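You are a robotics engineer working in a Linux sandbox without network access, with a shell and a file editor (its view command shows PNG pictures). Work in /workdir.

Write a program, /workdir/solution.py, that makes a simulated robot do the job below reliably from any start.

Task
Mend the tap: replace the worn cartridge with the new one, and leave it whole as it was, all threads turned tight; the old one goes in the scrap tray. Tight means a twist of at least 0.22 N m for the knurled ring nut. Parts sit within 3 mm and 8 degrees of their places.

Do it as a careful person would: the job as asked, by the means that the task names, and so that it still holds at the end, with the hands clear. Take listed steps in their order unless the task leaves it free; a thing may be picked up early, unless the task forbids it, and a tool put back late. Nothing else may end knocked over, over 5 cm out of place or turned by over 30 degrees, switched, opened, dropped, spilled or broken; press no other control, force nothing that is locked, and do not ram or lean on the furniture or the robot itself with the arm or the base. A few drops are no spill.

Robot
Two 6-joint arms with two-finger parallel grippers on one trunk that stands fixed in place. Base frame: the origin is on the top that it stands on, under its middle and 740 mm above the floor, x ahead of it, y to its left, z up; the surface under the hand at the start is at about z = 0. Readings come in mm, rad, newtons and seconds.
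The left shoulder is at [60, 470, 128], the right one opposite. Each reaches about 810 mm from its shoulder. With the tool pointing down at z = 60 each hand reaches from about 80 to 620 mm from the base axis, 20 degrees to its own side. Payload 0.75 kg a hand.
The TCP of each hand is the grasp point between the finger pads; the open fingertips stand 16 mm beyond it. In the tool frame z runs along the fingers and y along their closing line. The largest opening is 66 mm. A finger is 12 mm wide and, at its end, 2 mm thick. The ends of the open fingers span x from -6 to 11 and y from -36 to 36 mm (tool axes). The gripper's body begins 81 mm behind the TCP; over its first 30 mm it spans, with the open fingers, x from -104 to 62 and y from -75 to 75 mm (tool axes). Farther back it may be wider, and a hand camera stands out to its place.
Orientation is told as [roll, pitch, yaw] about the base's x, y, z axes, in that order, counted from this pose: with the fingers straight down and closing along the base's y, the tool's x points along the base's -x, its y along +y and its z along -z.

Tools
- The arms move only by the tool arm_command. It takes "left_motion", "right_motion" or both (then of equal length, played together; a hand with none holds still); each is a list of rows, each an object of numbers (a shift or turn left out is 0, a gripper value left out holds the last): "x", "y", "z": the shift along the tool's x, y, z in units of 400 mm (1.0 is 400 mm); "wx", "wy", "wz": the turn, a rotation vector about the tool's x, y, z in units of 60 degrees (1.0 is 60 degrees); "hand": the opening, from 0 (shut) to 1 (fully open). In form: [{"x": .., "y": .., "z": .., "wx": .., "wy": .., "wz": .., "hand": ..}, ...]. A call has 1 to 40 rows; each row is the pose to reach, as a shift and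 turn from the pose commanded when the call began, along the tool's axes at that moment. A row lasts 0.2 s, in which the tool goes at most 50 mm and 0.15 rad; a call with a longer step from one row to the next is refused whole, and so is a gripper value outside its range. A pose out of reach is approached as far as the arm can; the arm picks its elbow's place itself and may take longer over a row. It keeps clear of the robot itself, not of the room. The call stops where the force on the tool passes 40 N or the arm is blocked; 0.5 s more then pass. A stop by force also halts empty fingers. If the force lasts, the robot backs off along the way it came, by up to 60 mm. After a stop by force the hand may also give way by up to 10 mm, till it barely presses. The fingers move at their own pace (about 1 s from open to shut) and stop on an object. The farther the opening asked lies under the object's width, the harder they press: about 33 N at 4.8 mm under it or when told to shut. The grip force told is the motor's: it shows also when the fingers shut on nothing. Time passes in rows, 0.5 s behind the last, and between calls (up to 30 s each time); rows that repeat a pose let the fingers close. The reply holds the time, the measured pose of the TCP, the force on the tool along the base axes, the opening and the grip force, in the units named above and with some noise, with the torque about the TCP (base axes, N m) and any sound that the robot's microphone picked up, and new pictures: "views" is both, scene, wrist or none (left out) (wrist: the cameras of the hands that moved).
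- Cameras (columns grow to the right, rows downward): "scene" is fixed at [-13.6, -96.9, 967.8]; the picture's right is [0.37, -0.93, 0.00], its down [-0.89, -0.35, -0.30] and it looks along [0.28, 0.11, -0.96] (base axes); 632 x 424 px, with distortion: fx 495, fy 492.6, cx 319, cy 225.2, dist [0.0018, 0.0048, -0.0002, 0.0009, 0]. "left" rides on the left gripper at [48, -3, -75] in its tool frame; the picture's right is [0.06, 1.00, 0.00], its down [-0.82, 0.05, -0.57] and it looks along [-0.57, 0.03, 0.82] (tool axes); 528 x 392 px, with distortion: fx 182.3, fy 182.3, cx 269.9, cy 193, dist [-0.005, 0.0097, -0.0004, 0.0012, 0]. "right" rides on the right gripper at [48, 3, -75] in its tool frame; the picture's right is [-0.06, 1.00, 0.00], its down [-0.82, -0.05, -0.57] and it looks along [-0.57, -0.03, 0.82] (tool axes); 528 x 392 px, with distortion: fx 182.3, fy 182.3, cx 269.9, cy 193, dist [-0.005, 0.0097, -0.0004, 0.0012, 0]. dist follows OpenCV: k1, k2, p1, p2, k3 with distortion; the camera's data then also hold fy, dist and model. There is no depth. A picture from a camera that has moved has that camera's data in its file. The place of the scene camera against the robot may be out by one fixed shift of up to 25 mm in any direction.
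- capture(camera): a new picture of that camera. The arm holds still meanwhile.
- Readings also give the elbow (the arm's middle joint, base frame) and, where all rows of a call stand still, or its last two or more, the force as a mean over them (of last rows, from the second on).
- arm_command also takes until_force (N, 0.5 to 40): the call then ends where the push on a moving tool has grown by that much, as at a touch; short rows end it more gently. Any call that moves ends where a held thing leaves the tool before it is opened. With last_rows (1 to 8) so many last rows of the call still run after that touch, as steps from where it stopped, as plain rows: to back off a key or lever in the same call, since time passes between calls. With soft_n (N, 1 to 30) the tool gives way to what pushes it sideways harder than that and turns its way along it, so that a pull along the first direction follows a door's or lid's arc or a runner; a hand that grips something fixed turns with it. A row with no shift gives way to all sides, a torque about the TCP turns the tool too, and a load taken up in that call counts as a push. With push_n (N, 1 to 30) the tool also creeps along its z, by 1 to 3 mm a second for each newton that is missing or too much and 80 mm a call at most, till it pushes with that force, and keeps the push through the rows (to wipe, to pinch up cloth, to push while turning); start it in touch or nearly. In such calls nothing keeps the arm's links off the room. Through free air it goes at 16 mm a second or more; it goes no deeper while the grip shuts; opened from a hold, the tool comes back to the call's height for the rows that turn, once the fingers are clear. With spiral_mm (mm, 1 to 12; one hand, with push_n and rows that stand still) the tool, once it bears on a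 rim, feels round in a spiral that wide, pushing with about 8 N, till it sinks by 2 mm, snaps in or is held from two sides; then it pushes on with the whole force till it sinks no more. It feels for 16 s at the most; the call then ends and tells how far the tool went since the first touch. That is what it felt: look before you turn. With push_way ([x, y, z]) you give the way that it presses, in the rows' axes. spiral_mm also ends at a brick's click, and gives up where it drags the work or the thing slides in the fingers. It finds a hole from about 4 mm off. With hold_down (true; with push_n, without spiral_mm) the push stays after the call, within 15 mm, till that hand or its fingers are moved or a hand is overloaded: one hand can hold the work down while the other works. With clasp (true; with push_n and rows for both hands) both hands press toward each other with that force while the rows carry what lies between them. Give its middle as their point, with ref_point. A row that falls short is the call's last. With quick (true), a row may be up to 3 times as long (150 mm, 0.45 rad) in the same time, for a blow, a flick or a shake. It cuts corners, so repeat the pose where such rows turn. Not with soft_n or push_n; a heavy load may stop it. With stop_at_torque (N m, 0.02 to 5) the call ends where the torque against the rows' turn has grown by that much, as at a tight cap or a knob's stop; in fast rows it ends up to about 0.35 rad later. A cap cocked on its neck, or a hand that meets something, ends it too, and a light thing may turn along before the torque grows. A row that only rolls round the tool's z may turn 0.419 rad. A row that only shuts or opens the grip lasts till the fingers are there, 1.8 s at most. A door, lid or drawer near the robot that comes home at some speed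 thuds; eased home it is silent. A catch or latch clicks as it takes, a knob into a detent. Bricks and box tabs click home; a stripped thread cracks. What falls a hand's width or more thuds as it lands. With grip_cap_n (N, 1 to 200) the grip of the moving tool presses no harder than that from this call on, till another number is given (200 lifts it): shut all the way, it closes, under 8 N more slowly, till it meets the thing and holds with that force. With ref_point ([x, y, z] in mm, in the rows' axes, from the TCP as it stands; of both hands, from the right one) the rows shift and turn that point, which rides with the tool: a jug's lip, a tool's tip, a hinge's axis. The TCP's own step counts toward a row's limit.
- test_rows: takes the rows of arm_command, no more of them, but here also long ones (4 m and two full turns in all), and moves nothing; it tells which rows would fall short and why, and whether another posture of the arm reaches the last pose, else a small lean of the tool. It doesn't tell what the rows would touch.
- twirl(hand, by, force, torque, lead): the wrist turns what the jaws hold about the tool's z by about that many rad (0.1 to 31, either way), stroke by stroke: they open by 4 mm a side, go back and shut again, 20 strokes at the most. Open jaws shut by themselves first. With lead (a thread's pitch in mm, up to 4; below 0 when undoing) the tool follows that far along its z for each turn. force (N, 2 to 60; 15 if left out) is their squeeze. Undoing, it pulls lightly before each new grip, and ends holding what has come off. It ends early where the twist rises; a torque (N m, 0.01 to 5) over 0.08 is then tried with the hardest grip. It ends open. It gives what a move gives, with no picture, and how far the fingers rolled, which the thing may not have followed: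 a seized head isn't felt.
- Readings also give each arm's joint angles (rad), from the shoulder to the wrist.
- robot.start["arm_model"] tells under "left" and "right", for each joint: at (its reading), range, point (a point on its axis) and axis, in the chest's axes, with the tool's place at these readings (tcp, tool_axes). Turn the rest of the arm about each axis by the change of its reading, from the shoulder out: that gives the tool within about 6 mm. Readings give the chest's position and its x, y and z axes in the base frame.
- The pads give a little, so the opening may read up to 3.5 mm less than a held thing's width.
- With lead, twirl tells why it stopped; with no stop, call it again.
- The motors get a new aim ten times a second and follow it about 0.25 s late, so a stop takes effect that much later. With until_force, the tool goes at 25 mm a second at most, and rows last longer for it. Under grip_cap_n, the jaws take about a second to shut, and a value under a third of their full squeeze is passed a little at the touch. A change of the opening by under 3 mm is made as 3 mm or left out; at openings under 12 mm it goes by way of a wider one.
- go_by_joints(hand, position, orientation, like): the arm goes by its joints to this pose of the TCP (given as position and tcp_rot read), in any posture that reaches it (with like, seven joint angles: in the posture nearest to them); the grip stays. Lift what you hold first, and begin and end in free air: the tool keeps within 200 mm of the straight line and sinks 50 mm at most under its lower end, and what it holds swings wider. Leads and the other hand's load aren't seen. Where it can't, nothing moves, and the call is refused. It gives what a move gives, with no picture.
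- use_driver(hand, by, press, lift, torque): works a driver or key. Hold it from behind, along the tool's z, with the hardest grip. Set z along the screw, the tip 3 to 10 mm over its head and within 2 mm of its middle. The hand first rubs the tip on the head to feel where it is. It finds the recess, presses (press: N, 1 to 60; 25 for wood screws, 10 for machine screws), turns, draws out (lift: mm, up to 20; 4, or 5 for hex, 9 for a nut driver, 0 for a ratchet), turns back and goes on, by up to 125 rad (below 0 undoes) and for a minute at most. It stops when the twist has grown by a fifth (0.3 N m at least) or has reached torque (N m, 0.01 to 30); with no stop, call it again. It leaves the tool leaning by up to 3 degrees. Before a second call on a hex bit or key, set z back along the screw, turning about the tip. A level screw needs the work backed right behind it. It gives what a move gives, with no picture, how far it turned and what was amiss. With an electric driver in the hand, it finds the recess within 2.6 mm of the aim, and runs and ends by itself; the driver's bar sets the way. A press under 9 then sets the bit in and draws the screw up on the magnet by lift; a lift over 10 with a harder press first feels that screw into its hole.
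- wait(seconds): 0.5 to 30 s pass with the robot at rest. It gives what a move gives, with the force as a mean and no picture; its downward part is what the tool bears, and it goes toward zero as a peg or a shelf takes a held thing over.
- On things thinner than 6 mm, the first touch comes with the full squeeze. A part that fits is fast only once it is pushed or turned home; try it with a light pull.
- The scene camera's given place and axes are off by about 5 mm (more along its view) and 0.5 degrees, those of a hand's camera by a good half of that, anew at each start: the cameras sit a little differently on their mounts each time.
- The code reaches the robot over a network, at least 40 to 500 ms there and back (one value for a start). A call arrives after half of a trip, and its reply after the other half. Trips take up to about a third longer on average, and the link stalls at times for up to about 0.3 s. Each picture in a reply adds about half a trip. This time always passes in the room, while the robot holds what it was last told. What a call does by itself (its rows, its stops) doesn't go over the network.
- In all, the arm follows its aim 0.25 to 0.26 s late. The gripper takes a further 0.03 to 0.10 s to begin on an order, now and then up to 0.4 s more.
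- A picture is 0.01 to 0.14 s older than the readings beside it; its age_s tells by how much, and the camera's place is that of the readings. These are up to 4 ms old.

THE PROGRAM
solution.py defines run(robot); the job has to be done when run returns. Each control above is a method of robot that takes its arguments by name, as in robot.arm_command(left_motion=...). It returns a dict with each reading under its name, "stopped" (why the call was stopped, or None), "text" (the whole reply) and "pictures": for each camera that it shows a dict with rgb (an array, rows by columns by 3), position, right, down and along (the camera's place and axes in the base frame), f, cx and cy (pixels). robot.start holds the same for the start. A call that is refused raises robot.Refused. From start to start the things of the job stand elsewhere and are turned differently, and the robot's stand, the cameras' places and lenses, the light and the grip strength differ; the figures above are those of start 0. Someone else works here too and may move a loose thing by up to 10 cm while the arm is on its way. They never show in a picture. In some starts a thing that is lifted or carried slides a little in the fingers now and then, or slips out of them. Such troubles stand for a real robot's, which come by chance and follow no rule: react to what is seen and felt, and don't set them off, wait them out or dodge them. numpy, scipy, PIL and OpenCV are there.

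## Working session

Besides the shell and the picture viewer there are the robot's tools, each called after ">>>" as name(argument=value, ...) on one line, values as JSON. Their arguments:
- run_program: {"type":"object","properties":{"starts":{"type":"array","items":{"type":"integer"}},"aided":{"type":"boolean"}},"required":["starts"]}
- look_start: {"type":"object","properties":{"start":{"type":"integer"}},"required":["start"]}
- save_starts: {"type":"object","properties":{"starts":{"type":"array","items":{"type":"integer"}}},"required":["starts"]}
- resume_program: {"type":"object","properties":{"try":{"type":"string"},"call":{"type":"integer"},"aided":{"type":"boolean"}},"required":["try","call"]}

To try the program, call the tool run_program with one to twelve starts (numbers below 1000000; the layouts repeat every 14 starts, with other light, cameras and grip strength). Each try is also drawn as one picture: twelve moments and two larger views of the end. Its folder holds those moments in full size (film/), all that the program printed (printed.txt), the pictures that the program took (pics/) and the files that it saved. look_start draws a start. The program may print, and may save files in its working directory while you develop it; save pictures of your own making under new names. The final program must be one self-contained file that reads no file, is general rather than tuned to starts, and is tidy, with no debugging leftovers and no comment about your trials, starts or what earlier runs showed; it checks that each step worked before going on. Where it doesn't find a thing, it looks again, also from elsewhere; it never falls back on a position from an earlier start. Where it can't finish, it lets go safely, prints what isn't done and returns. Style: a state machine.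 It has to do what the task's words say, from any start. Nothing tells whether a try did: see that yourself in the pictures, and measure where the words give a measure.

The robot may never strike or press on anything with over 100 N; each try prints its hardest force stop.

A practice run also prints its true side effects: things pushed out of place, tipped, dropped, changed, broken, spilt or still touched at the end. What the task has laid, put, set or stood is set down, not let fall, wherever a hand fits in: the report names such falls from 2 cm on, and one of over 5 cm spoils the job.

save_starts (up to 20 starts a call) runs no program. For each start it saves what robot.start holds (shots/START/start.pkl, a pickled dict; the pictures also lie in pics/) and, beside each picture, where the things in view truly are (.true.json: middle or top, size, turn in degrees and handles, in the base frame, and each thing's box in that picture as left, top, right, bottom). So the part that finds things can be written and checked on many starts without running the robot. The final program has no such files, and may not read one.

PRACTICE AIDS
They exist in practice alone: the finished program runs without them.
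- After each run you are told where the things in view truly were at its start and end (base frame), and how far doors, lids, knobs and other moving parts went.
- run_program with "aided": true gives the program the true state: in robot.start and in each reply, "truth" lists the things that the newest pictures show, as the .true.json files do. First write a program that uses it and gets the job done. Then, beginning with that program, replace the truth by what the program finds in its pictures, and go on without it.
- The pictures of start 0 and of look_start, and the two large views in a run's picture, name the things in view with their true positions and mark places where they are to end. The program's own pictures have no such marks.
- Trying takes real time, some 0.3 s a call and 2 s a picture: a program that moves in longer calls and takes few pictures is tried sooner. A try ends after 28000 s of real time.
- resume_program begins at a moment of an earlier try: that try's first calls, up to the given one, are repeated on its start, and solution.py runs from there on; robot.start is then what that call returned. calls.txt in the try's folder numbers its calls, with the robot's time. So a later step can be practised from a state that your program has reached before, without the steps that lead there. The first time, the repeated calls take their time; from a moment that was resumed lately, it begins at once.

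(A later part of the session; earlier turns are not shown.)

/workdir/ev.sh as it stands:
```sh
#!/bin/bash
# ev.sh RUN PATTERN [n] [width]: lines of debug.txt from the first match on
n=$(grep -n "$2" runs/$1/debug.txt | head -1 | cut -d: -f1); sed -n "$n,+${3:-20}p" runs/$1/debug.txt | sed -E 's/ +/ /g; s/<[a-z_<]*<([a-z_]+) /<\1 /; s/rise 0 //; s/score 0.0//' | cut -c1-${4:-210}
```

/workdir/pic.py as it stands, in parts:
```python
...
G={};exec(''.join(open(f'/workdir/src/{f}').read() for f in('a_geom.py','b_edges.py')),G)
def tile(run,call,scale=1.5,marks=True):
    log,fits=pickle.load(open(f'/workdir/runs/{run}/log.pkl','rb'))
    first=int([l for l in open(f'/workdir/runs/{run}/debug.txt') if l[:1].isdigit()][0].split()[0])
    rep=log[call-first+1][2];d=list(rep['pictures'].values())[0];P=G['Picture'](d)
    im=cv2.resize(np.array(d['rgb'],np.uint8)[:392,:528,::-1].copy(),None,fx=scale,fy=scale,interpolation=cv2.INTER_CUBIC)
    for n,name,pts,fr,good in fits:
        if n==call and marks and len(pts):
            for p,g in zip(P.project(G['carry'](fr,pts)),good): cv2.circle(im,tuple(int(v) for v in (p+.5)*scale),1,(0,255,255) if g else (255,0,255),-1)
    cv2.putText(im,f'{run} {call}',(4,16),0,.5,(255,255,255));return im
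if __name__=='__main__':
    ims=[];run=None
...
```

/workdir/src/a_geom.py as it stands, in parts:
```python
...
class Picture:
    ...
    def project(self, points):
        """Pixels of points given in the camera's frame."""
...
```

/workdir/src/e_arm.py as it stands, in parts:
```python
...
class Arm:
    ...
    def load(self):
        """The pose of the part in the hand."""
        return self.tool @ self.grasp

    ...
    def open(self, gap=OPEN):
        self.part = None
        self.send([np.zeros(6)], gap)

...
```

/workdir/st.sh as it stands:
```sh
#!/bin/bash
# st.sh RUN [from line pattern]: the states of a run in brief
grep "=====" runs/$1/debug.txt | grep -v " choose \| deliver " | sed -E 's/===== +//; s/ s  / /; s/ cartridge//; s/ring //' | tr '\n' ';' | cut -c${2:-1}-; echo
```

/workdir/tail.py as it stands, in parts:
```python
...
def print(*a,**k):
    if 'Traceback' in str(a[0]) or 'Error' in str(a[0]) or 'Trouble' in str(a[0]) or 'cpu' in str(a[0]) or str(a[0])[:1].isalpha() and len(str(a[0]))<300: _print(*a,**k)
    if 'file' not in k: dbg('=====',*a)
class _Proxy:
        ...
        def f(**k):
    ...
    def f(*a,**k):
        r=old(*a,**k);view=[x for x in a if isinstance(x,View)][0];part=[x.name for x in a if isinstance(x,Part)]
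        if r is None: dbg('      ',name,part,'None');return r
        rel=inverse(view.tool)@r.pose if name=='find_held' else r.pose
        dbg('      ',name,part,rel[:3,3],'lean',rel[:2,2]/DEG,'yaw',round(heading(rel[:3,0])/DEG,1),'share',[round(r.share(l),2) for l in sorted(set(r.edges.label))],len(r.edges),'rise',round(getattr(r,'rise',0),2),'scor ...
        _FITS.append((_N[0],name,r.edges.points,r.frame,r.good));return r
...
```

```bash
cd /workdir; for s in 1 2 5 7 8 10; do echo "-- $s"; ./st.sh 025_start$s; done; ./ev.sh 025_start7 "unscrew ring" 70 230 | tail -52
```

```text
-- 1
0 survey ;36 take_stock ;45 take_off lever;53 lift_off lever;58 park lever;74 take_off shroud;85 lift_off shroud;95 park shroud;110 unscrew nut;181 lift_off nut;188 park nut;203 take_off worn;217 lift_off worn;222 park worn;237 fetch worn;264 scrap worn;280 check_tray worn;281 fetch new;304 put_on new;Setback: the left arm stopped in row 1 (left hand): the force on the tool passed its limit at 40 N (the readings are from after the stop); the commanded pose is now the measured one;328 recover new;331 check_seat new;it sits 0.7 mm over its seat;333 fetch nut;346 put_on nut;384 tighten nut;the nut took a twist of 0.49 N m;486 fetch shroud;498 put_on shroud;529 check_seat shroud;it sits 0.3 mm over its seat and has snapped in;532 fetch lever;546 put_on lever;575 check_seat lever;it sits -0.0 mm over its seat and has snapped in;The tap is mended.;cpu 25;

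-- 2
0 survey ;30 take_stock ;40 take_off lever;50 lift_off lever;54 park lever;71 take_off shroud;81 lift_off shroud;91 park shroud;108 unscrew nut;293 lift_off nut;300 park nut;315 take_off worn;329 lift_off worn;334 park worn;348 fetch worn;381 scrap worn;401 check_tray worn;402 fetch new;428 put_on new;460 check_seat new;it sits 0.9 mm over its seat;462 fetch nut;475 put_on nut;521 tighten nut;the nut took a twist of 0.44 N m;706 fetch shroud;720 put_on shroud;755 check_seat shroud;it sits -0.5 mm over its seat and has snapped in;758 fetch lever;771 put_on lever;802 check_seat lever;it sits 0.0 mm over its seat and has snapped in;The tap is mended.;cpu 26;

-- 5
0 survey ;38 take_stock ;48 take_off lever;57 lift_off lever;61 park lever;76 take_off shroud;86 lift_off shroud;95 park shroud;118 unscrew nut;190 lift_off nut;196 park nut;221 take_off worn;231 lift_off worn;237 scrap worn;255 check_tray worn;256 fetch new;279 put_on new;316 check_seat new;it sits 0.3 mm over its seat;318 fetch nut;330 put_on nut;375 tighten nut;the nut took a twist of 0.48 N m;475 fetch shroud;497 put_on shroud;534 check_seat shroud;it sits 0.9 mm over its seat and has snapped in;537 fetch lever;Setback: the right arm stopped in row 1 (right hand): the force on the tool passed its limit at 51 N (the readings are from after the stop); the commanded pose is now the measured one;550 recover lever;552 fetch lever;564 put_on lever;590 check_seat lever;it sits -0.1 mm over its seat and has snapped in;The tap is mended.;cpu 24;

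-- 7
0 survey ;36 take_stock ;46 take_off lever;53 lift_off lever;57 park lever;72 take_off shroud;84 lift_off shroud;93 park shroud;116 unscrew nut;191 lift_off nut;197 park nut;Setback: the nut slipped in the fingers;198 recover nut;201 unscrew nut;213 missing nut;Setback: the nut is not where it was;213 recover nut;215 search nut;231 take_off worn;Setback: the fingers did not close on the worn;249 recover worn;251 take_off worn;Setback: the fingers did not close on the worn;259 recover worn;261 take_off worn;Setback: the fingers did not close on the worn;271 recover worn;274 take_off worn;Setback: the fingers did not close on the worn;281 recover worn;284 take_off worn;Setback: the fingers did not close on the worn;Not done: these are not in their places: worn, new cartridge, nut, shroud, lever.;cpu 18;

-- 8
0 survey ;35 take_stock ;45 take_off lever;52 lift_off lever;57 park lever;71 take_off shroud;82 lift_off shroud;92 park shroud;108 unscrew nut;178 lift_off nut;185 park nut;200 take_off worn;215 lift_off worn;220 park worn;Setback: there is no room for the worn;225 recover worn;227 park worn;248 fetch worn;281 scrap worn;302 check_tray worn;303 fetch new;317 park new;329 fetch new;351 put_on new;378 check_seat new;it sits 0.9 mm over its seat;380 fetch nut;394 put_on nut;434 tighten nut;the nut took a twist of 0.48 N m;533 fetch shroud;546 put_on shroud;580 check_seat shroud;it sits -0.6 mm over its seat and has snapped in;582 fetch lever;596 put_on lever;624 check_seat lever;it sits -0.1 mm over its seat and has snapped in;The tap is mended.;cpu 26;

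-- 10
0 survey ;37 take_stock ;46 take_off lever;53 lift_off lever;57 park lever;72 take_off shroud;82 lift_off shroud;93 park shroud;107 unscrew nut;166 lift_off nut;173 park nut;195 take_off worn;204 lift_off worn;210 scrap worn;229 check_tray worn;230 fetch new;244 put_on new;273 check_seat new;it sits -0.5 mm over its seat;275 fetch nut;287 put_on nut;331 tighten nut;the nut took a twist of 0.43 N m;431 fetch shroud;435 missing shroud;Setback: the shroud is not where it was;435 recover shroud;438 search shroud;445 fetch shroud;459 put_on shroud;491 check_seat shroud;it sits 2.1 mm over its seat and has snapped in;493 fetch lever;506 put_on lever;530 check_seat lever;it sits -0.1 mm over its seat and has snapped in;The tap is mended.;cpu 25;

77 150.2 roll<unscrew r 14 [0. 0. 0.] 309 | [215.1 -48.1 105.6] -85 tcp@tap [ 1.2 -0.4 104.7] [0.5 0.1] F [-1.9 -4.6 0.6] Tz 0.01 gap 66.1 
78 151.0 step<unscrew r 1 [ 3.4 1.7 -6.1] 0 | [215.7 -47. 108.8] -85 tcp@tap [ 0.1 0.2 107.9] [0.5 0. ] F [-1.4 -4.2 0.1] Tz -0.02 gap 66.1 
79 152.7 close_on<unscrew r 1 [0. 0. 0.] 0 | [215.4 -46.7 108.9] -85 tcp@tap [ -0.2 -0.1 108. ] [ 0.7 -0. ] F [-2.1 -4.7 0.3] Tz 0.0 gap 48.6 
80 156.2 roll<unscrew r 14 [0. 0. 0.] -309 | [215.7 -46.5 109.6] -136 part@tap [-0.2 0.2 88.4] [-0.3 -0.6] F [-0.3 0.7 4. ] Tz -0.07 gap 48.3 
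81 158.0 step<unscrew r 6 [ 0.2 0.6 -16.6] 0 | [215.7 -46.6 110. ] -136 part@tap [-0.1 0.2 88.8] [-0.3 -0.6] F [ 0.6 -2.1 -19.7] Tz -0.02 gap 48.3 
82 159.8 step<unscrew r 6 [-2.6 0.6 16.4] 0 | [215.6 -46.6 110.1] -136 part@tap [-0. 0.1 88.9] [-0.4 -0.5] F [-1.5 -0.7 0.2] Tz -0.03 gap 48.3 
83 160.8 open<unscrew r 1 [0. 0. 0.] 0 | [215.5 -46.6 110.1] -136 tcp@tap [ -0.3 -0. 109.2] [ 0.8 -0. ] F [-1. -1.1 -1. ] Tz 0.01 gap 66.1 
84 164.2 roll<unscrew r 14 [0. 0. 0.] 309 | [215.4 -47. 110.1] -85 tcp@tap [ 0.1 -0.1 109.2] [ 0.9 -0.1] F [-0.5 -1.7 -0.7] Tz -0.01 gap 66.1 
85 166.0 close_on<unscrew r 1 [0. 0. 0.] 0 | [215.4 -47.6 110.1] -85 tcp@tap [ 0.7 -0.1 109.2] [ 0.9 -0.1] F [2.1 4. 4.3] Tz 0.01 gap 47.1 
86 169.4 roll<unscrew r 14 [0. 0. 0.] -309 | [214.8 -47.5 110.7] -136 part@tap [ 0.3 0. 89.6] [-0.5 -0.8] F [-0.9 -3.1 0.1] Tz -0.04 gap 47.1 
87 171.4 step<unscrew r 7 [ 2.5 -0.4 -19.9] 0 | [214.9 -47.6 110.8] -136 part@tap [ 0.4 0.1 89.7] [-0.5 -0.6] F [ -1.2 -2.9 -25.9] Tz 0.04 gap 47.1 
88 173.2 step<unscrew r 6 [-2.5 0.6 16.1] 0 | [214.8 -47.6 110.8] -136 part@tap [ 0.4 -0. 89.7] [-0.5 -0.6] F [-0.7 -2.1 -4.7] Tz 0.0 gap 47.1 
89 175.1 open<unscrew r 1 [0. 0. 0.] 0 | [214.7 -47.6 110.8] -136 tcp@tap [ 0.7 -0.8 109.9] [ 1. -0.2] F [-0.3 -1.4 -0.5] Tz 0.03 gap 66.1 
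90 178.5 roll<unscrew r 14 [0. 0. 0.] 309 | [214.7 -48. 111.4] -84 tcp@tap [ 1.1 -0.8 110.5] [ 1.2 -0.3] F [-1.2 -2.2 -1.3] Tz -0.02 gap 66.1 
91 179.3 step<unscrew r 1 [ 0.3 2.3 -9.7] 0 | [215.5 -44. 116.5] -85 tcp@tap [ -2.9 -0. 115.6] [-0.8 0.3] F [ 4.7 11.3 1.2] Tz -0.02 gap 66.1 
92 180.4 step<unscrew r 2 [-2.9 -0.5 13.7] 0 | [216.8 -46.8 112.8] -84 tcp@tap [ -0.1 1.2 111.9] [-0.5 0.1] F [0.1 1.4 3. ] Tz 0.04 gap 66.1 
93 181.2 step<unscrew r 1 [ 1. -2.2 2.8] 0 | [216.9 -46.8 112.5] -85 tcp@tap [ -0.1 1.3 111.6] [-0.5 0.1] F [1.4 2.6 3.4] Tz 0.02 gap 66.1 
94 182.0 step<unscrew r 1 [ 0.1 -1.4 2.2] 0 | [216.4 -47.5 109.8] -85 tcp@tap [ 0.6 0.8 108.9] [-0.6 0.1] F [0.8 2.1 3.9] Tz 0.01 gap 66.1 
95 183.8 close_on<unscrew r 1 [0. 0. 0.] 0 | [215.1 -46.8 109. ] -85 tcp@tap [ -0.1 -0.5 108.1] [-0.5 -0. ] F [0.2 1.3 6.1] Tz 0.03 gap 48.3 
96 187.2 roll<unscrew r 14 [0. 0. 0.] -309 | [215.6 -46.4 109.2] -136 part@tap [-0.6 -0.2 90.6] [0.5 0.4] F [0.7 2. 3.8] Tz -0.01 gap 47.5 
97 189.4 step<unscrew r 7 [ 2.8 -0.7 -19. ] 0 | [216.1 -47.4 112.5] -135 part@tap [ 0.6 0.3 93.8] [0. 0.3] F [ 1.8 3.5 -4.7] Tz -0.04 gap 47.5 
98 190.6 step<unscrew r 3 [-0.1 0.3 -6. ] 0 | [215.5 -47.8 116.8] -135 part@tap [ 1.1 -0.2 98.2] [0. 0.3] F [ 0.6 1.3 -6.5] Tz 0.01 gap 47.5 
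===== 191 s lift_off ring nut
99 191.8 step<lift_off r 3 [ 1.3 0.4 -10.4] 0 | [216. -46.3 126.7] -135 part@tap [ -0.4 0.4 108.1] [-0.2 -0. ] F [ 0.7 0.7 -7. ] Tz 0.0 gap 47.5 
100 193.1 step<lift_off r 3 [ -0.4 -0.4 -11.5] 0 | [215. -45.6 138.4] -135 part@tap [ -1. -0.6 119.7] [-0.2 0. ] F [ 0.9 1.5 -6.5] Tz 0.03 gap 47.5 
101 194.5 step<lift_off r 4 [ 1.8 2.5 -13.1] 0 | [215.1 -46.4 152.1] -135 part@tap [ -0.4 -0.4 133.5] [ 0.3 -0.1] F [ 0.5 2.3 -4.5] Tz -0.02 gap 47.5 
102 195.9 step<lift_off r 4 [ 0.3 1. -13.4] 0 | [216.1 -46.4 165.6] -135 part@tap [ -0.4 0.6 147. ] [ 0.5 -0.2] F [ 0.1 0.7 -5.5] Tz 0.01 gap 47.5 
103 196.8 step<lift_off r 1 [-0.3 -2. 1.9] 0 | [215.9 -46.7 170.1] -135 part@tap [ 0. 0.4 151.5] [ 0.3 -0.1] F [-1.5 -4.4 -4.9] Tz 0.0 gap 48.3 
===== 197 s deliver ring nut
===== 197 s park ring nut
104 197.5 go<park r 18 [-62.9 131.3 108.9] 35 | [215.2 -46.6 171.5] -135 part@tap [ -0. -0.3 152.8] [ 0.2 -0.2] F [-1.1 -2.6 -1.2] Tz 0.0 gap 0.8 stopped in row 1 (right hand): the held thing left the tool; the commanded pose is n
===== Setback: the ring nut slipped in the fingers
===== 198 s recover ring nut
105 199.1 open<recover r 1 [0. 0. 0.] 0 | [215.5 -46.7 171.6] -135 tcp@tap [ -0.1 0.1 170.7] [-0.6 0.6] F [ 0. -0.3 0.3] Tz 0.01 gap 65.7 
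106 200.5 go<recover r 4 [ -0.6 0.8 -46.8] 0 | [214. -45.7 212.1] -135 tcp@tap [ -0.9 -1.4 211.2] [-0.4 0.4] F [-1.7 -4. -5.2] Tz 0.03 gap 65.7 
107 201.3 open<recover r 1 [0. 0. 0.] 0 | [214. -45.6 212.5] -135 tcp@tap [ -1. -1.4 211.6] [-0.5 0.5] F [-1. -3.6 -5.4] Tz -0.01 gap 65.7 
===== 201 s choose ring nut
===== 201 s unscrew ring nut
108 205.6 go<unscrew r 18 [-0.9 2.2 18.2] 124 | [215.6 -47.1 195. ] 102 tcp@tap [ 0.4 0.3 194.2] [-0.8 -3.4] F [ 4.1 13.2 3. ] Tz 0.0 gap 65.7 
109 209.8 go<unscrew r 18 [-0.4 0.1 17.5] 126 | [215.8 -47.3 181.5] -25 tcp@tap [ 0.6 0.4 180.6] [-2.3 -0. ] F [4. 9. 3.] Tz 0.01 gap 65.7 
110 212.3 go<unscrew r 9 [ 0.1 2.3 10.4] 60 | [216. -47.7 173.7] -85 tcp@tap [ 1. 0.6 172.8] [ 0.2 -0. ] F [ -2.7 -10. -3.6] Tz 0.02 gap 65.7 
111 213.1 look<unscrew r 1 [0. 0. 0.] 0 | [216. -47.6 173.8] -85 tcp@tap [ 0.9 0.6 172.9] [ 0.2 -0. ] F [-3.4 -9.7 -2.8] Tz 0.07 gap 65.7 
 sight_tap [] [215.8 -47.5 0.7] lean [0.4 0.5] yaw -89.7 share [0.95, 0.5, 0.9] 178 
 find_on_tap ['ring nut'] None
===== 213 s missing ring nut
===== Setback: the ring nut is not where it was
===== 213 s recover ring nut
112 214.0 open<recover r 1 [0. 0. 0.] 0 | [216.1 -47.5 173.9] -85 tcp@tap [ 1.4 -0.8 173.2] [-0.3 0.5] F [-3. -8.9 -3.6] Tz 0.03 gap 65.7 
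113 215.2 go<recover r 3 [ -1.4 0.2 -33. ] 0 | [216.4 -48.1 204.4] -85 tcp@tap [ 2.2 -0.8 203.7] [0.1 0.4] F [-3.3 -8.5 -5. ] Tz 0.0 gap 65.7 
===== 215 s choose ring nut
===== 215 s search ring nut
114 219.5 go<search r 18 [0.2 1. 1.4] -118 | [216.1 -47.9 206.1] 32 tcp@tap [ 2.1 -1. 205.4] [-1.2 -0.7] F [-3. -9.6 -3.7] Tz 0.02 gap 65.7 
```

View /workdir/runs/025_start7/film.png

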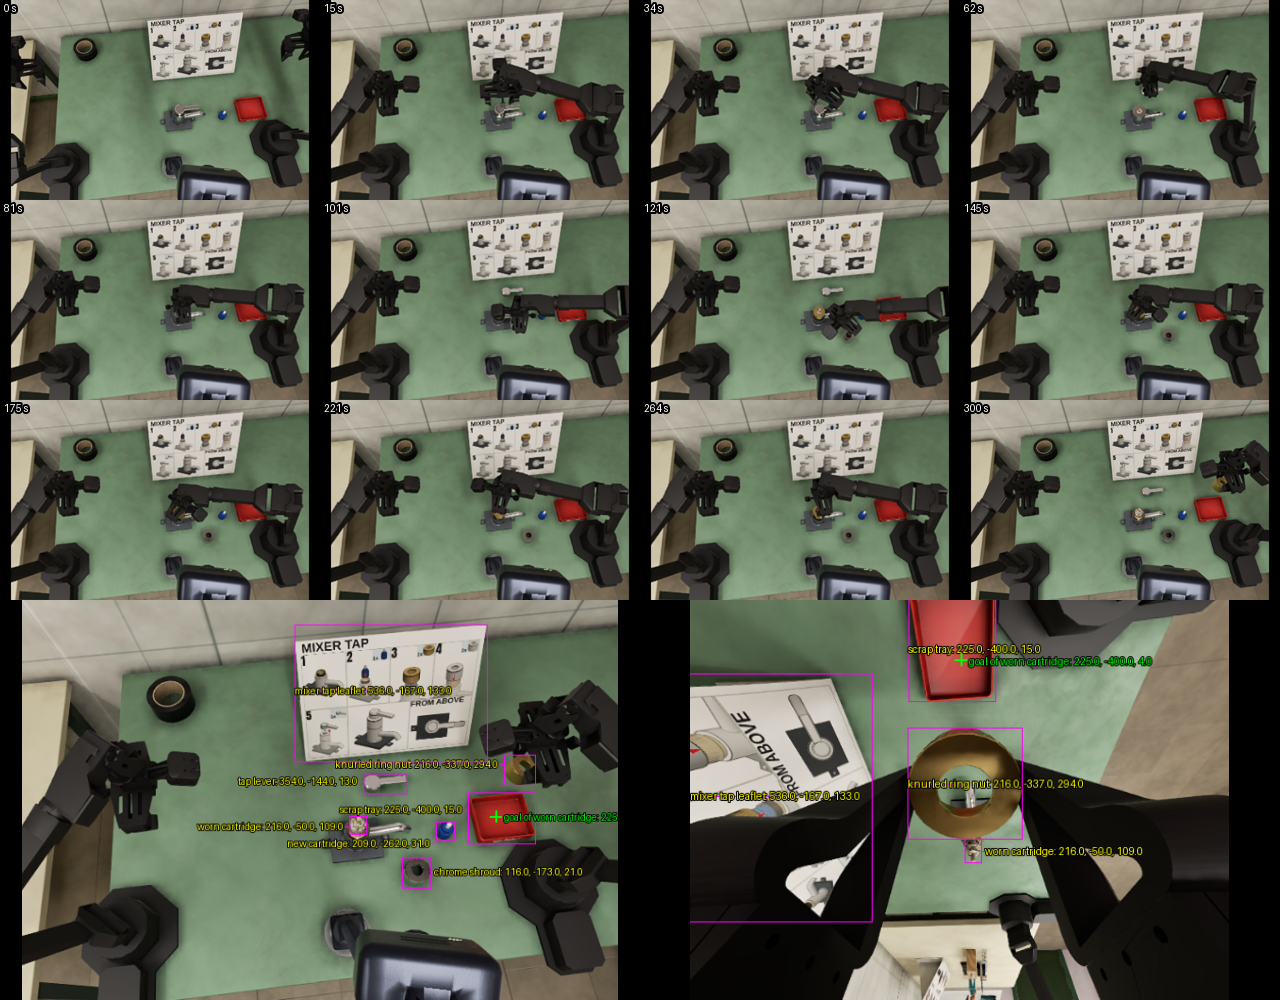

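```bash
cd /workdir && ./ev.sh 025_start7 "215 s  search" 14 230; python3 - <<'E'
import pickle
log,_=pickle.load(open('/workdir/runs/025_start7/log.pkl','rb'))
for i in (111,115,116,117,118,119,120):
    r=log[i][2]
    for t in r.get('truth') or []:
        if 'nut' in t['name']: print(i,t)
E
python3 pic.py 025_start7 111 $(grep -A12 "215 s  search" runs/025_start7/debug.txt | grep "look<" | head -1 | cut -d' ' -f1)
```

```text
===== 215 s search ring nut
114 219.5 go<search r 18 [0.2 1. 1.4] -118 | [216.1 -47.9 206.1] 32 tcp@tap [ 2.1 -1. 205.4] [-1.2 -0.7] F [-3. -9.6 -3.7] Tz 0.02 gap 65.7 
115 221.3 go<search r 6 [0.7 1.5 1.1] -37 | [215.7 -46.6 204.1] 70 tcp@tap [ 0.7 -1.5 203.4] [-0.4 0.3] F [-0.1 -3.3 0.5] Tz -0.01 gap 65.7 
116 222.1 look<search r 1 [0. 0. 0.] 0 | [215.8 -46.6 204.1] 70 tcp@tap [ 0.7 -1.4 203.4] [-0.4 0.3] F [ 0.1 -1.7 0.2] Tz -0.02 gap 65.7 
 find_part ['ring nut'] None
117 229.2 go<search r 18 [ 1.6 -0.4 -3.8] -117 | [215.2 -48.2 203.3] -173 tcp@tap [ 2.4 -1.9 202.7] [-0.4 -0.1] F [-1.4 -3.1 -2.8] Tz 0.01 gap 65.7 
118 230.1 go<search r 1 [-0. 0.1 -0.1] -3 | [214.9 -48. 203.7] -170 tcp@tap [ 2.1 -2.2 203. ] [-0.2 0.4] F [-0.3 -1.6 -2.9] Tz 0.02 gap 65.7 
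119 230.9 look<search r 1 [0. 0. 0.] 0 | [214.9 -47.9 203.8] -170 tcp@tap [ 2. -2.2 203.1] [-0.2 0.4] F [-0.4 -1.2 -2.7] Tz -0.04 gap 65.7 
 find_part ['ring nut'] [189.9 -46.1 30.4] lean [-49.7 -28.5] yaw -60.1 share [0.62] 37 score 0.46
===== 231 s choose ring nut
===== 231 s take_off worn cartridge
120 237.3 go<take_off r 18 [ 0.8 1.9 10.2] 124 | [216.6 -47. 191.3] 66 tcp@tap [ 1.1 -0.5 190.6] [-2.5 -2.5] F [ 4.8 13. 3.1] Tz 0.02 gap 65.7 
121 241.5 go<take_off r 18 [-3.9 0.8 18.7] 127 | [216.7 -46.2 179.8] -60 tcp@tap [ 0.1 -0.2 179.1] [-1.3 0.5] F [-2.9 -9.7 -3.1] Tz 0.03 gap 65.7 
122 243.0 go<take_off r 4 [0.1 0.2 2.6] 25 | [216.3 -46.4 176.6] -85 tcp@tap [ 0.3 -0.6 175.9] [-0.1 -0. ] F [ -4.1 -10.9 -4.6] Tz 0.06 gap 65.7 
123 243.8 look<take_off r 1 [0. 0. 0.] 0 | [216.3 -46.3 176.7] -85 tcp@tap [ 0.2 -0.6 176. ] [-0.1 -0. ] F [ -3.8 -10.7 -2.6] Tz 0.06 gap 65.7 
111 {'name': 'knurled ring nut', 'centre': [216.0, -48.0, 110.0], 'size': [50.0, 50.0, 28.0], 'yaw': 62.0, 'tilt': 11, 'foot_top_z': [90.0, 130.0]}
115 {'name': 'knurled ring nut', 'centre': [216.0, -48.0, 110.0], 'size': [50.0, 50.0, 28.0], 'yaw': 62.0, 'tilt': 11, 'foot_top_z': [90.0, 130.0]}
116 {'name': 'knurled ring nut', 'centre': [216.0, -48.0, 110.0], 'size': [50.0, 50.0, 28.0], 'yaw': 62.0, 'tilt': 11, 'foot_top_z': [90.0, 130.0]}
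117 {'name': 'knurled ring nut', 'centre': [216.0, -48.0, 110.0], 'size': [50.0, 50.0, 28.0], 'yaw': 62.0, 'tilt': 11, 'foot_top_z': [90.0, 130.0]}
118 {'name': 'knurled ring nut', 'centre': [216.0, -48.0, 110.0], 'size': [50.0, 50.0, 28.0], 'yaw': 62.0, 'tilt': 11, 'foot_top_z': [90.0, 130.0]}
119 {'name': 'knurled ring nut', 'centre': [216.0, -48.0, 110.0], 'size': [50.0, 50.0, 28.0], 'yaw': 62.0, 'tilt': 11, 'foot_top_z': [90.0, 130.0]}
120 {'name': 'knurled ring nut', 'centre': [216.0, -48.0, 110.0], 'size': [50.0, 50.0, 28.0], 'yaw': 62.0, 'tilt': 11, 'foot_top_z': [90.0, 130.0]}
```

View /workdir/v/a.png

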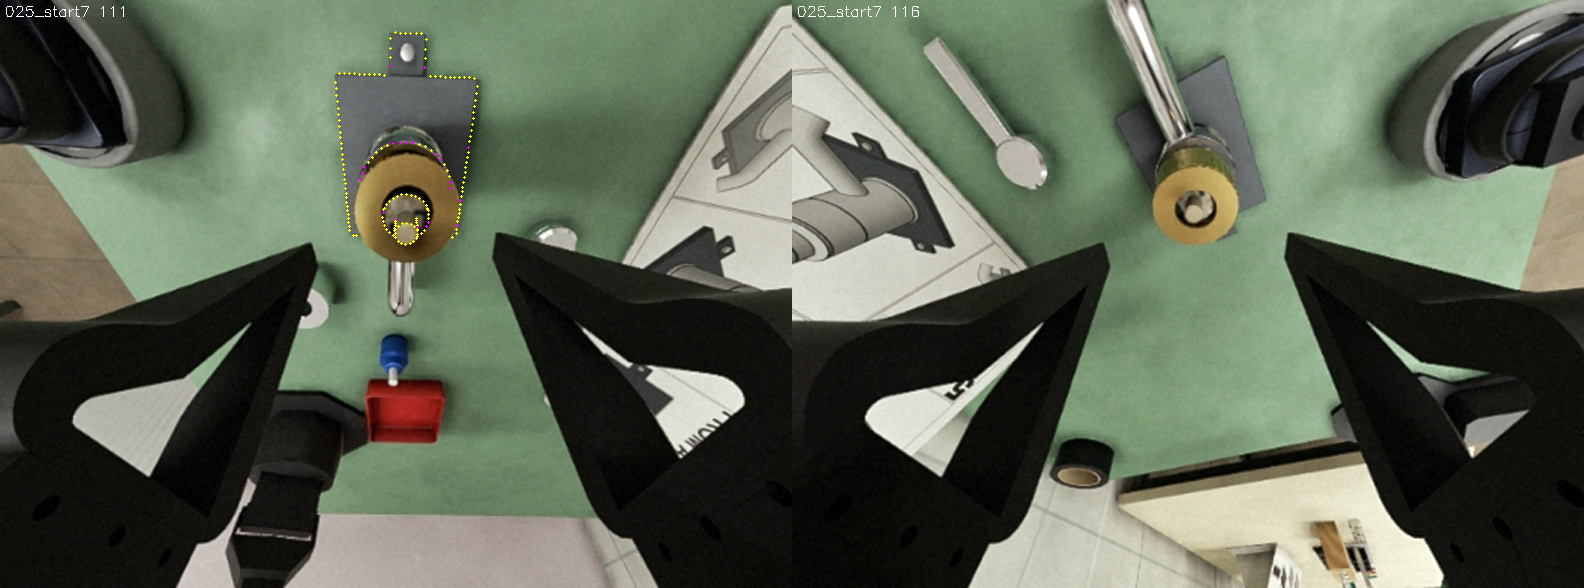

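```bash
cd /workdir && for d in runs/*; do f=$d/debug.txt; [ -f $f ] || f=$d/printed.txt; grep -H "left the tool" $f 2>/dev/null | grep -v Setback | sed -E 's/ +/ /g; s/runs.//; s/.debug.txt//; s/stopped in row/row/; s/the held thing.*//' | cut -c1-200; done; echo; for s in 1 5; do grep -B9 -A3 "Setback: the" runs/025_start$s/debug.txt | sed -E 's/ +/ /g' | cut -c1-230; echo; done
```

```text
007_start0/printed.txt:lift left t 179.1 p [232.4 80.9 114.3] rpy [ -4.13 5.67 -114.94] F [-0.5, 1.9, -1.2] T [-0.22, -0.1, -0.01] gap 0.0 25.3 stop row 2 (left hand): 
018_start1:110 218.9 go<travel<park l 18 [-121. 21.4 -2.4] 93 | [165.2 67. 163.2] -113 F [-0.1 1.5 0.6] Tz 0.0 gap 8.4 row 7 (left hand): 
018_start3:158 277.7 go<fetch l 4 [ -1.5 -0.9 -24.7] 0 | [102.4 8.6 56.5] 13 F [-0.6 2.4 -1.6] Tz -0.02 gap 21.5 row 4 (left hand): 
018_start5:27 69.7 go<set_down<park r 4 [-6. 0.4 46. ] 1 | [ 88.3 -131.4 61.7] -67 F [-2.4 -0.2 2.9] Tz -0.04 gap 0.0 row 4 (right hand): 
018_start6:27 63.9 go<travel<park r 18 [ -82.3 -136.3 100.6] -19 | [ 84.2 -139.5 184.5] -67 F [ 0.6 -2.6 -1.9] Tz -0.02 gap 0.0 row 14 (right hand): 
020_start0:189 307.1 go<travel<put_on l 18 [-111.9 -35.7 -123. ] 2 | [247.9 141.8 71.4] -92 F [-0.6 1. 0. ] Tz -0.03 gap 0.0 row 9 (left hand): 
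023_start3:152 280.5 go<travel<put_on l 18 [-106.7 45.5 -84.2] 92 | [207.3 48.4 145.5] -92 part@tap [ -1.9 -0.3 108.3] [0.1 0.4] F [-1.3 2.1 -1.3] Tz -0.01 gap 21.8 row 18 (left hand): 
025_start7:104 197.5 go<park r 18 [-62.9 131.3 108.9] 35 | [215.2 -46.6 171.5] -135 part@tap [ -0. -0.3 152.8] [ 0.2 -0.2] F [-1.1 -2.6 -1.2] Tz 0.0 gap 0.8 row 1 (right hand): 

166 318.4 step<lower_on<<genexpr><put_on l 1 [-0.2 -0.8 4.9] 0 | [166.4 100.3 128.6] -92 part@tap [-0.1 0.2 92.1] [-0.1 0.1] F [-0.8 4.5 6.9] Tz -0.02 gap 33.2 
167 319.4 step<lower_on<<genexpr><put_on l 1 [0.4 0.4 6.6] 0 | [166.5 99.7 125.3] -92 part@tap [ 0.6 0.3 88.9] [-0.2 0.1] F [ 1. 0. 10.9] Tz -0.03 gap 33.2 
168 320.3 step<lower_on<<genexpr><put_on l 1 [0.3 0.4 6. ] 0 | [166.6 99.4 123.2] -92 part@tap [ 1. 0.5 86.8] [-0.5 -0.1] F [ 0.7 2.1 18.6] Tz -0.01 gap 33.2 
169 321.3 step<lower_on<<genexpr><put_on l 1 [0.3 0.4 6. ] 0 | [166.8 99.5 118.9] -92 part@tap [ 1.1 0.7 82.4] [-0.7 -0.1] F [-0.9 5.1 20.7] Tz -0.03 gap 33.2 
170 322.2 step<lower_on<<genexpr><put_on l 1 [0.2 0.3 4.4] 0 | [167.1 99.6 114.2] -92 part@tap [ 1. 1. 77.7] [-0.8 -0.2] F [-0.3 4.3 23.1] Tz -0.06 gap 33.2 
171 323.8 press<put_on l 4 [ 2.7 -0.6 6.2] 0 | [167.4 99.5 113.9] -92 part@tap [ 1.2 1.3 77.4] [-0.9 -0.3] F [ 0.2 2.4 29.4] Tz -0.08 gap 33.2 
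172 325.4 press<put_on l 4 [ 1.2 -0.3 2.9] 0 | [167.3 99.2 113.1] -92 part@tap [ 1.6 1.3 76.6] [-1. -0.3] F [-0.1 1.6 33.9] Tz -0.07 gap 33.2 
173 326.9 press<put_on l 4 [-3.7 0.9 -8.1] 0 | [167.3 99.2 113.1] -92 part@tap [ 1.6 1.2 76.6] [-1. -0.3] F [-1.4 9.1 21.5] Tz -0.02 gap 33.2 
174 327.9 open<let_go<put_on l 1 [0. 0. 0.] 0 | [169.1 97.9 111.9] -91 tcp@tap [ 4.6 2.7 111.2] [0.7 0.4] F [ 1.8 -4.5 0.1] Tz -0.01 gap 50.8 stopped in row 1 (left hand): the force on the tool passed its limit at 40 N (the readin
===== Setback: the left arm stopped in row 1 (left hand): the force on the tool passed its limit at 40 N (the readings are from after the stop); the commanded pose is now the measured one
===== 328 s recover new cartridge
175 329.3 open<recover l 1 [0. 0. 0.] 0 | [167.8 99. 111.4] -91 tcp@tap [ 3.5 1.3 110.7] [0.3 0.2] F [-0.1 -0.4 -1.2] Tz -0.05 gap 65.8 stops so far: 1, the hardest at 40 N
176 330.6 go<recover l 3 [ -2.6 -2.5 -36.1] 1 | [165.6 100.5 139.6] -92 tcp@tap [ 1.9 -0.6 138.9] [-0.1 -0.1] F [ 0.2 -2.1 -5.2] Tz 0.0 gap 65.8 stops so far: 1, the hardest at 40 N

268 541.2 look<look<fetch r 1 [0. 0. 0.] 0 | [ 115.1 -174.5 82.7] -66 F [1.4 7. 0.1] Tz 0.03 gap 66.0 
 find_part ['lever'] [ 116.9 -176.5 -4.9] lean [-0. 0.4] yaw -76.8 share [0.6] 163 rise 0 score 0.6
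269 544.0 go<take_hold<fetch r 4 [-9.4 6.8 46.4] 2 | [ 117.6 -178.8 41.3] -67 F [-0.1 0.8 4.9] Tz 0.06 gap 66.0 
270 545.4 go<take_hold<fetch r 3 [-0.8 2.6 20.2] 0 | [ 118.5 -177.8 19.7] -67 F [-0.1 1.9 2.8] Tz 0.05 gap 66.0 
271 546.3 step<settle<take_hold<fetch r 1 [ 0.9 -1.8 5.8] 0 | [ 117.9 -178. 16.5] -67 F [ 3. -1.1 14.3] Tz 0.06 gap 66.0 
272 547.2 step<settle<take_hold<fetch r 1 [ 0.1 -0.8 2.7] 0 | [ 117.9 -177.9 16.4] -67 F [ 1.5 -4. 22.8] Tz 0.24 gap 66.0 
273 548.1 step<settle<take_hold<fetch r 1 [ 0. -0.1 2.3] 0 | [ 117.8 -177.7 16.4] -67 F [ 2. -5.5 31.7] Tz 0.31 gap 66.0 
274 549.0 step<settle<take_hold<fetch r 1 [-0.1 -0.1 2.3] 0 | [ 117.8 -177.5 16.6] -66 F [ 1.4 -9.3 36.7] Tz 0.38 gap 66.0 
275 550.0 step<settle<take_hold<fetch r 1 [-0.3 -0.1 2.5] 0 | [ 117.9 -177.3 16.7] -66 F [-0.2 2.6 1.2] Tz 0.09 gap 66.0 stopped in row 1 (right hand): the force on the tool passed its limit at 51 N (the readings are from after th
===== Setback: the right arm stopped in row 1 (right hand): the force on the tool passed its limit at 51 N (the readings are from after the stop); the commanded pose is now the measured one
===== 550 s recover lever
276 550.9 open<recover r 1 [0. 0. 0.] 0 | [ 117.9 -177.3 16.7] -66 F [0.9 2.4 0.8] Tz 0.02 gap 66.0 stops so far: 1, the hardest at 51 N
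277 552.3 go<recover r 3 [ 2.5 -1.6 -34.2] 0 | [ 118.2 -179. 45.8] -66 F [ 0.6 0.8 -6.6] Tz -0.07 gap 66.0 stops so far: 1, the hardest at 51 N
```

```bash
cd /workdir && grep -h -A1 "look<look<fetch" runs/02[35]_*/debug.txt | grep find_part | sed -E 's/ +/ /g; s/lean.*yaw/yaw/; s/rise 0//' | sort | cut -c1-120; ./ev.sh 025_start10 "431 s  fetch" 14 200; python3 pic.py 025_start5 268 025_start10 $(grep -A5 "431 s  fetch" runs/025_start10/debug.txt | grep "look<" | head -1 | cut -d' ' -f1)
```

```text
 find_part ['lever'] [ 116.6 -176. -4.2] yaw -77.0 share [0.64] 162  score 0.64
 find_part ['lever'] [ 116.9 -176.5 -4.9] yaw -76.8 share [0.6] 163  score 0.6
 find_part ['lever'] [ 356.1 -110.9 -1.6] yaw -89.7 share [0.75] 163  score 0.75
 find_part ['lever'] [205.5 178.1 -0. ] yaw -59.8 share [0.74] 163  score 0.74
 find_part ['lever'] [286. 188.2 -5.6] yaw -59.6 share [0.63] 163  score 0.63
 find_part ['lever'] [298.2 186.8 1. ] yaw -74.0 share [0.8] 163  score 0.8
 find_part ['lever'] [352.2 -39.3 0. ] yaw 16.8 share [0.51] 162  score 0.51
 find_part ['lever'] [358.2 26. 0.3] yaw -88.6 share [0.75] 163  score 0.75
 find_part ['new cartridge'] [ 181.1 -192.1 2.5] yaw -0.0 share [0.95] 141  score 0.95
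 find_part ['new cartridge'] [ 184.3 -186.3 1.7] yaw -0.0 share [0.86] 140  score 0.86
 find_part ['new cartridge'] [ 80.9 -106.4 1.8] yaw -0.0 share [0.84] 140  score 0.84
 find_part ['new cartridge'] [103.8 10. -0.3] yaw -0.0 share [0.82] 140  score 0.82
 find_part ['new cartridge'] [119.1 -57.6 0.8] yaw -0.0 share [0.86] 149  score 0.86
 find_part ['new cartridge'] [119.3 -57. 0.5] yaw 0.0 share [0.81] 143  score 0.81
 find_part ['new cartridge'] [130.6 -69.3 2.1] yaw -0.0 share [0.88] 140  score 0.88
 find_part ['new cartridge'] [135.1 -44.5 -0.4] yaw -0.0 share [0.91] 142  score 0.91
 find_part ['new cartridge'] [135.2 -44.3 -1. ] yaw -0.0 share [0.87] 143  score 0.87
 find_part ['new cartridge'] [145.7 -80. 0.5] yaw -0.0 share [0.96] 114  score 0.96
 find_part ['new cartridge'] [145.9 -80.1 0.2] yaw -0.0 share [0.91] 115  score 0.91
 find_part ['new cartridge'] [314. 21.2 0.5] yaw -0.0 share [0.86] 140  score 0.86
 find_part ['new cartridge'] [314.2 19.9 0.7] yaw -0.0 share [0.93] 139  score 0.93
 find_part ['ring nut'] None
 find_part ['ring nut'] None
 find_part ['ring nut'] None
 find_part ['ring nut'] None
 find_part ['ring nut'] None
 find_part ['ring nut'] None
 find_part ['ring nut'] None
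 find_part ['ring nut'] None
 find_part ['ring nut'] None
 find_part ['ring nut'] None
 find_part ['ring nut'] None
 find_part ['ring nut'] None
 find_part ['ring nut'] None
 find_part ['ring nut'] None
 find_part ['ring nut'] None
 find_part ['ring nut'] None
 find_part ['ring nut'] None
 find_part ['ring nut'] None
 find_part ['ring nut'] None
 find_part ['ring nut'] None
 find_part ['ring nut'] None
 find_part ['ring nut'] None
 find_part ['ring nut'] None
 find_part ['ring nut'] None
 find_part ['ring nut'] None
 find_part ['ring nut'] None
 find_part ['ring nut'] None
 find_part ['ring nut'] None
 find_part ['ring nut'] None
 find_part ['ring nut'] None
 find_part ['ring nut'] [ 249.3 -246.8 1.7] yaw 0.0 share [0.68] 108  score 0.68
 find_part ['ring nut'] [ 280.2 -231.5 1.3] yaw 0.1 share [0.61] 108  score 0.61
 find_part ['ring nut'] [ 313.1 -168.4 0. ] yaw 0.1 share [0.84] 107  score 0.66
 find_part ['ring nut'] [ 42.3 176.4 1.8] yaw 0.0 share [0.78] 107  score 0.78
 find_part ['ring nut'] [ 86.8 130.1 -0.7] yaw 0.0 share [0.76] 109  score 0.76
 find_part ['ring nut'] [133.2 192.7 1.1] yaw -0.0 share [0.79] 109  score 0.79
 find_part ['ring nut'] [190.9 264. 1.6] yaw -0.0 share [0.8] 109  score 0.8
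 find_part ['shroud'] None
 find_part ['shroud'] [ 160.5 -184. 2. ] yaw -0.0 share [0.81] 72  score 0.81
 find_part ['shroud'] [ 313.7 -166.2 -0.4] yaw -0.0 share [0.83] 72  score 0.83
 find_part ['shroud'] [ 40.9 177.5 -0.5] yaw -0.0 share [0.85] 72  score 0.85
 find_part ['shroud'] [ 42.2 189.1 -0.1] yaw 0.0 share [0.92] 72  score 0.92
 find_part ['shroud'] [ 87.4 -111.4 1.8] yaw 0.0 share [0.81] 72  score 0.81
 find_part ['shroud'] [146.7 190.3 0.3] yaw 0.0 share [0.74] 72  score 0.74
 find_part ['shroud'] [327.7 144.8 0.4] yaw 0.0 share [0.78] 72  score 0.78
 find_part ['worn cartridge'] [132. -62.3 2.6] yaw 0.0 share [0.63] 142  score 0.63
 find_part ['worn cartridge'] [192. -64.5 4.5] yaw 0.0 share [0.75] 143  score 0.75
 find_part ['worn cartridge'] [240.1 28.7 -1.2] yaw -0.0 share [0.81] 144  score 0.81
 find_part ['worn cartridge'] [240.3 27.9 0. ] yaw 0.0 share [0.78] 145  score 0.78
 find_part ['worn cartridge'] [85.7 69. 2.8] yaw -0.0 share [0.65] 144  score 0.65
===== 431 s fetch shroud
220 434.1 go<fetch r 12 [-119.8 -141.5 89.4] -21 | [ 83.2 -169.7 92.7] -66 F [0.5 7. 0. ] Tz -0.06 gap 66.1 
221 435.0 look<fetch r 1 [0. 0. 0.] 0 | [ 83. -170.4 92.7] -66 F [ 1.6 8.3 -0.6] Tz -0.02 gap 66.1 
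 find_part ['shroud'] None
 find_part ['shroud'] None
===== 435 s missing shroud
===== Setback: the shroud is not where it was
===== 435 s recover shroud
222 436.8 open<recover r 1 [0. 0. 0.] 0 | [ 83. -170.7 92.7] -66 F [ 1. 6.8 -1. ] Tz -0.02 gap 66.1 
223 438.1 go<recover r 3 [ 2.7 2.1 -33.7] 0 | [ 83.5 -170.5 121.1] -65 F [ 0.4 0.9 -5.1] Tz 0.07 gap 66.1 
===== 438 s choose shroud
===== 438 s search shroud
224 442.5 go<search r 18 [ -0.5 2.8 -66.7] -120 | [ 85.3 -169.8 187.3] 54 F [ 0.6 1.7 -4.7] Tz 0.0 gap 66.1 
225 444.2 go<search r 5 [ -0.3 -0.4 -17.2] -31 | [ 85.4 -169.9 204.1] 85 F [ 1.2 0.9 -5.1] Tz -0.01 gap 66.1 
226 445.1 look<search r 1 [0. 0. 0.] 0 | [ 85.4 -169.9 204.4] 85 F [ 0.9 0.5 -3.4] Tz -0.02 gap 66.1 
```

View /workdir/v/a.png

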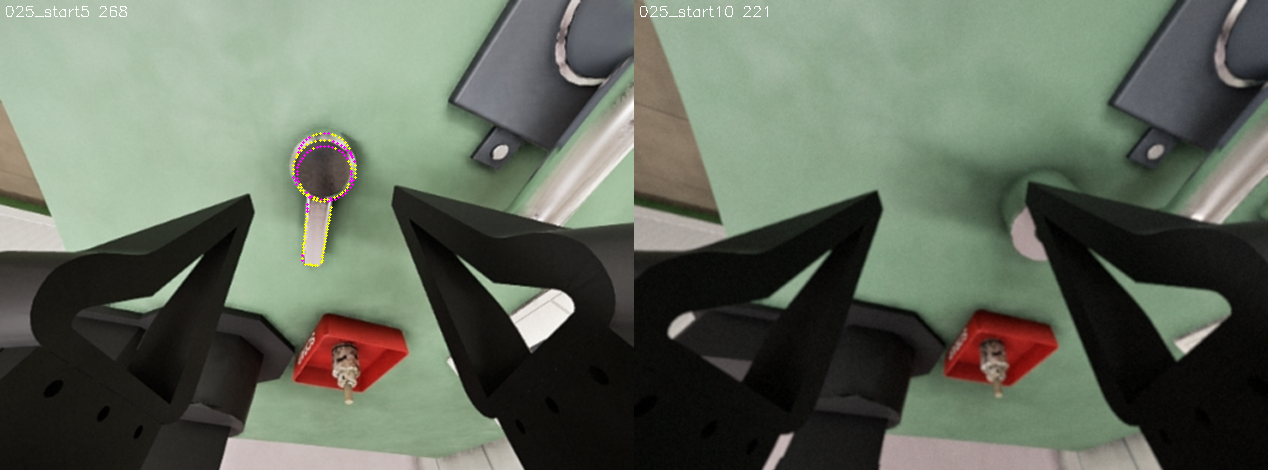

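```bash
cd /workdir && cat > zoom.py <<'E'
"zoom.py RUN CALL ...: zoom on the last fit of that call -> v/a.png"
import sys,pickle,numpy as np,cv2
from pic import G
def z(run,call,S=300):
    log,fits=pickle.load(open(f'/workdir/runs/{run}/log.pkl','rb'))
    first=int([l for l in open(f'/workdir/runs/{run}/debug.txt') if l[:1].isdigit()][0].split()[0])
    d=list(log[call-first+1][2]['pictures'].values())[0];P=G['Picture'](d)
    n,name,pts,fr,good=[f for f in fits if f[0]==call][-1];px=P.project(G['carry'](fr,pts))
    c=(px.min(0)+px.max(0))/2;k=S/((px.max(0)-px.min(0)).max()+20)
    M=np.array([[k,0,S/2-k*c[0]],[0,k,S/2-k*c[1]]]);im=cv2.warpAffine(np.array(d['rgb'],np.uint8)[...,::-1].copy(),M,(S,S),flags=cv2.INTER_CUBIC);b=im.copy()
    for p,g in zip(px@M[:,:2].T+M[:,2],good): cv2.circle(b,tuple(int(round(v)) for v in p),1,(0,255,255) if g else (255,0,255),-1)
    cv2.putText(im,f'{run} {call}',(4,12),0,.4,(255,255,255));return np.vstack([im,b])
if __name__=='__main__':
    ims=[]
    for a in sys.argv[1:]:
        if '_' in a: run=a
        else: ims.append(z(run,int(a),380 if len(sys.argv)<8 else 300))
    cv2.imwrite('/workdir/v/a.png',np.hstack(ims))
E
A=$(grep -A1 "look<look<fetch" runs/02[35]_*/debug.txt | grep -B1 "find_part ..lever.*share .0.[56]" | grep look | sed -E 's/runs.([0-9a-z_]*).debug.txt:([0-9]*) .*/\1 \2/' | tr '\n' ' '); echo $A; python3 zoom.py $A
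```

```text
023_start6 277 025_start5 268 025_start5 279 025_start8 306
```

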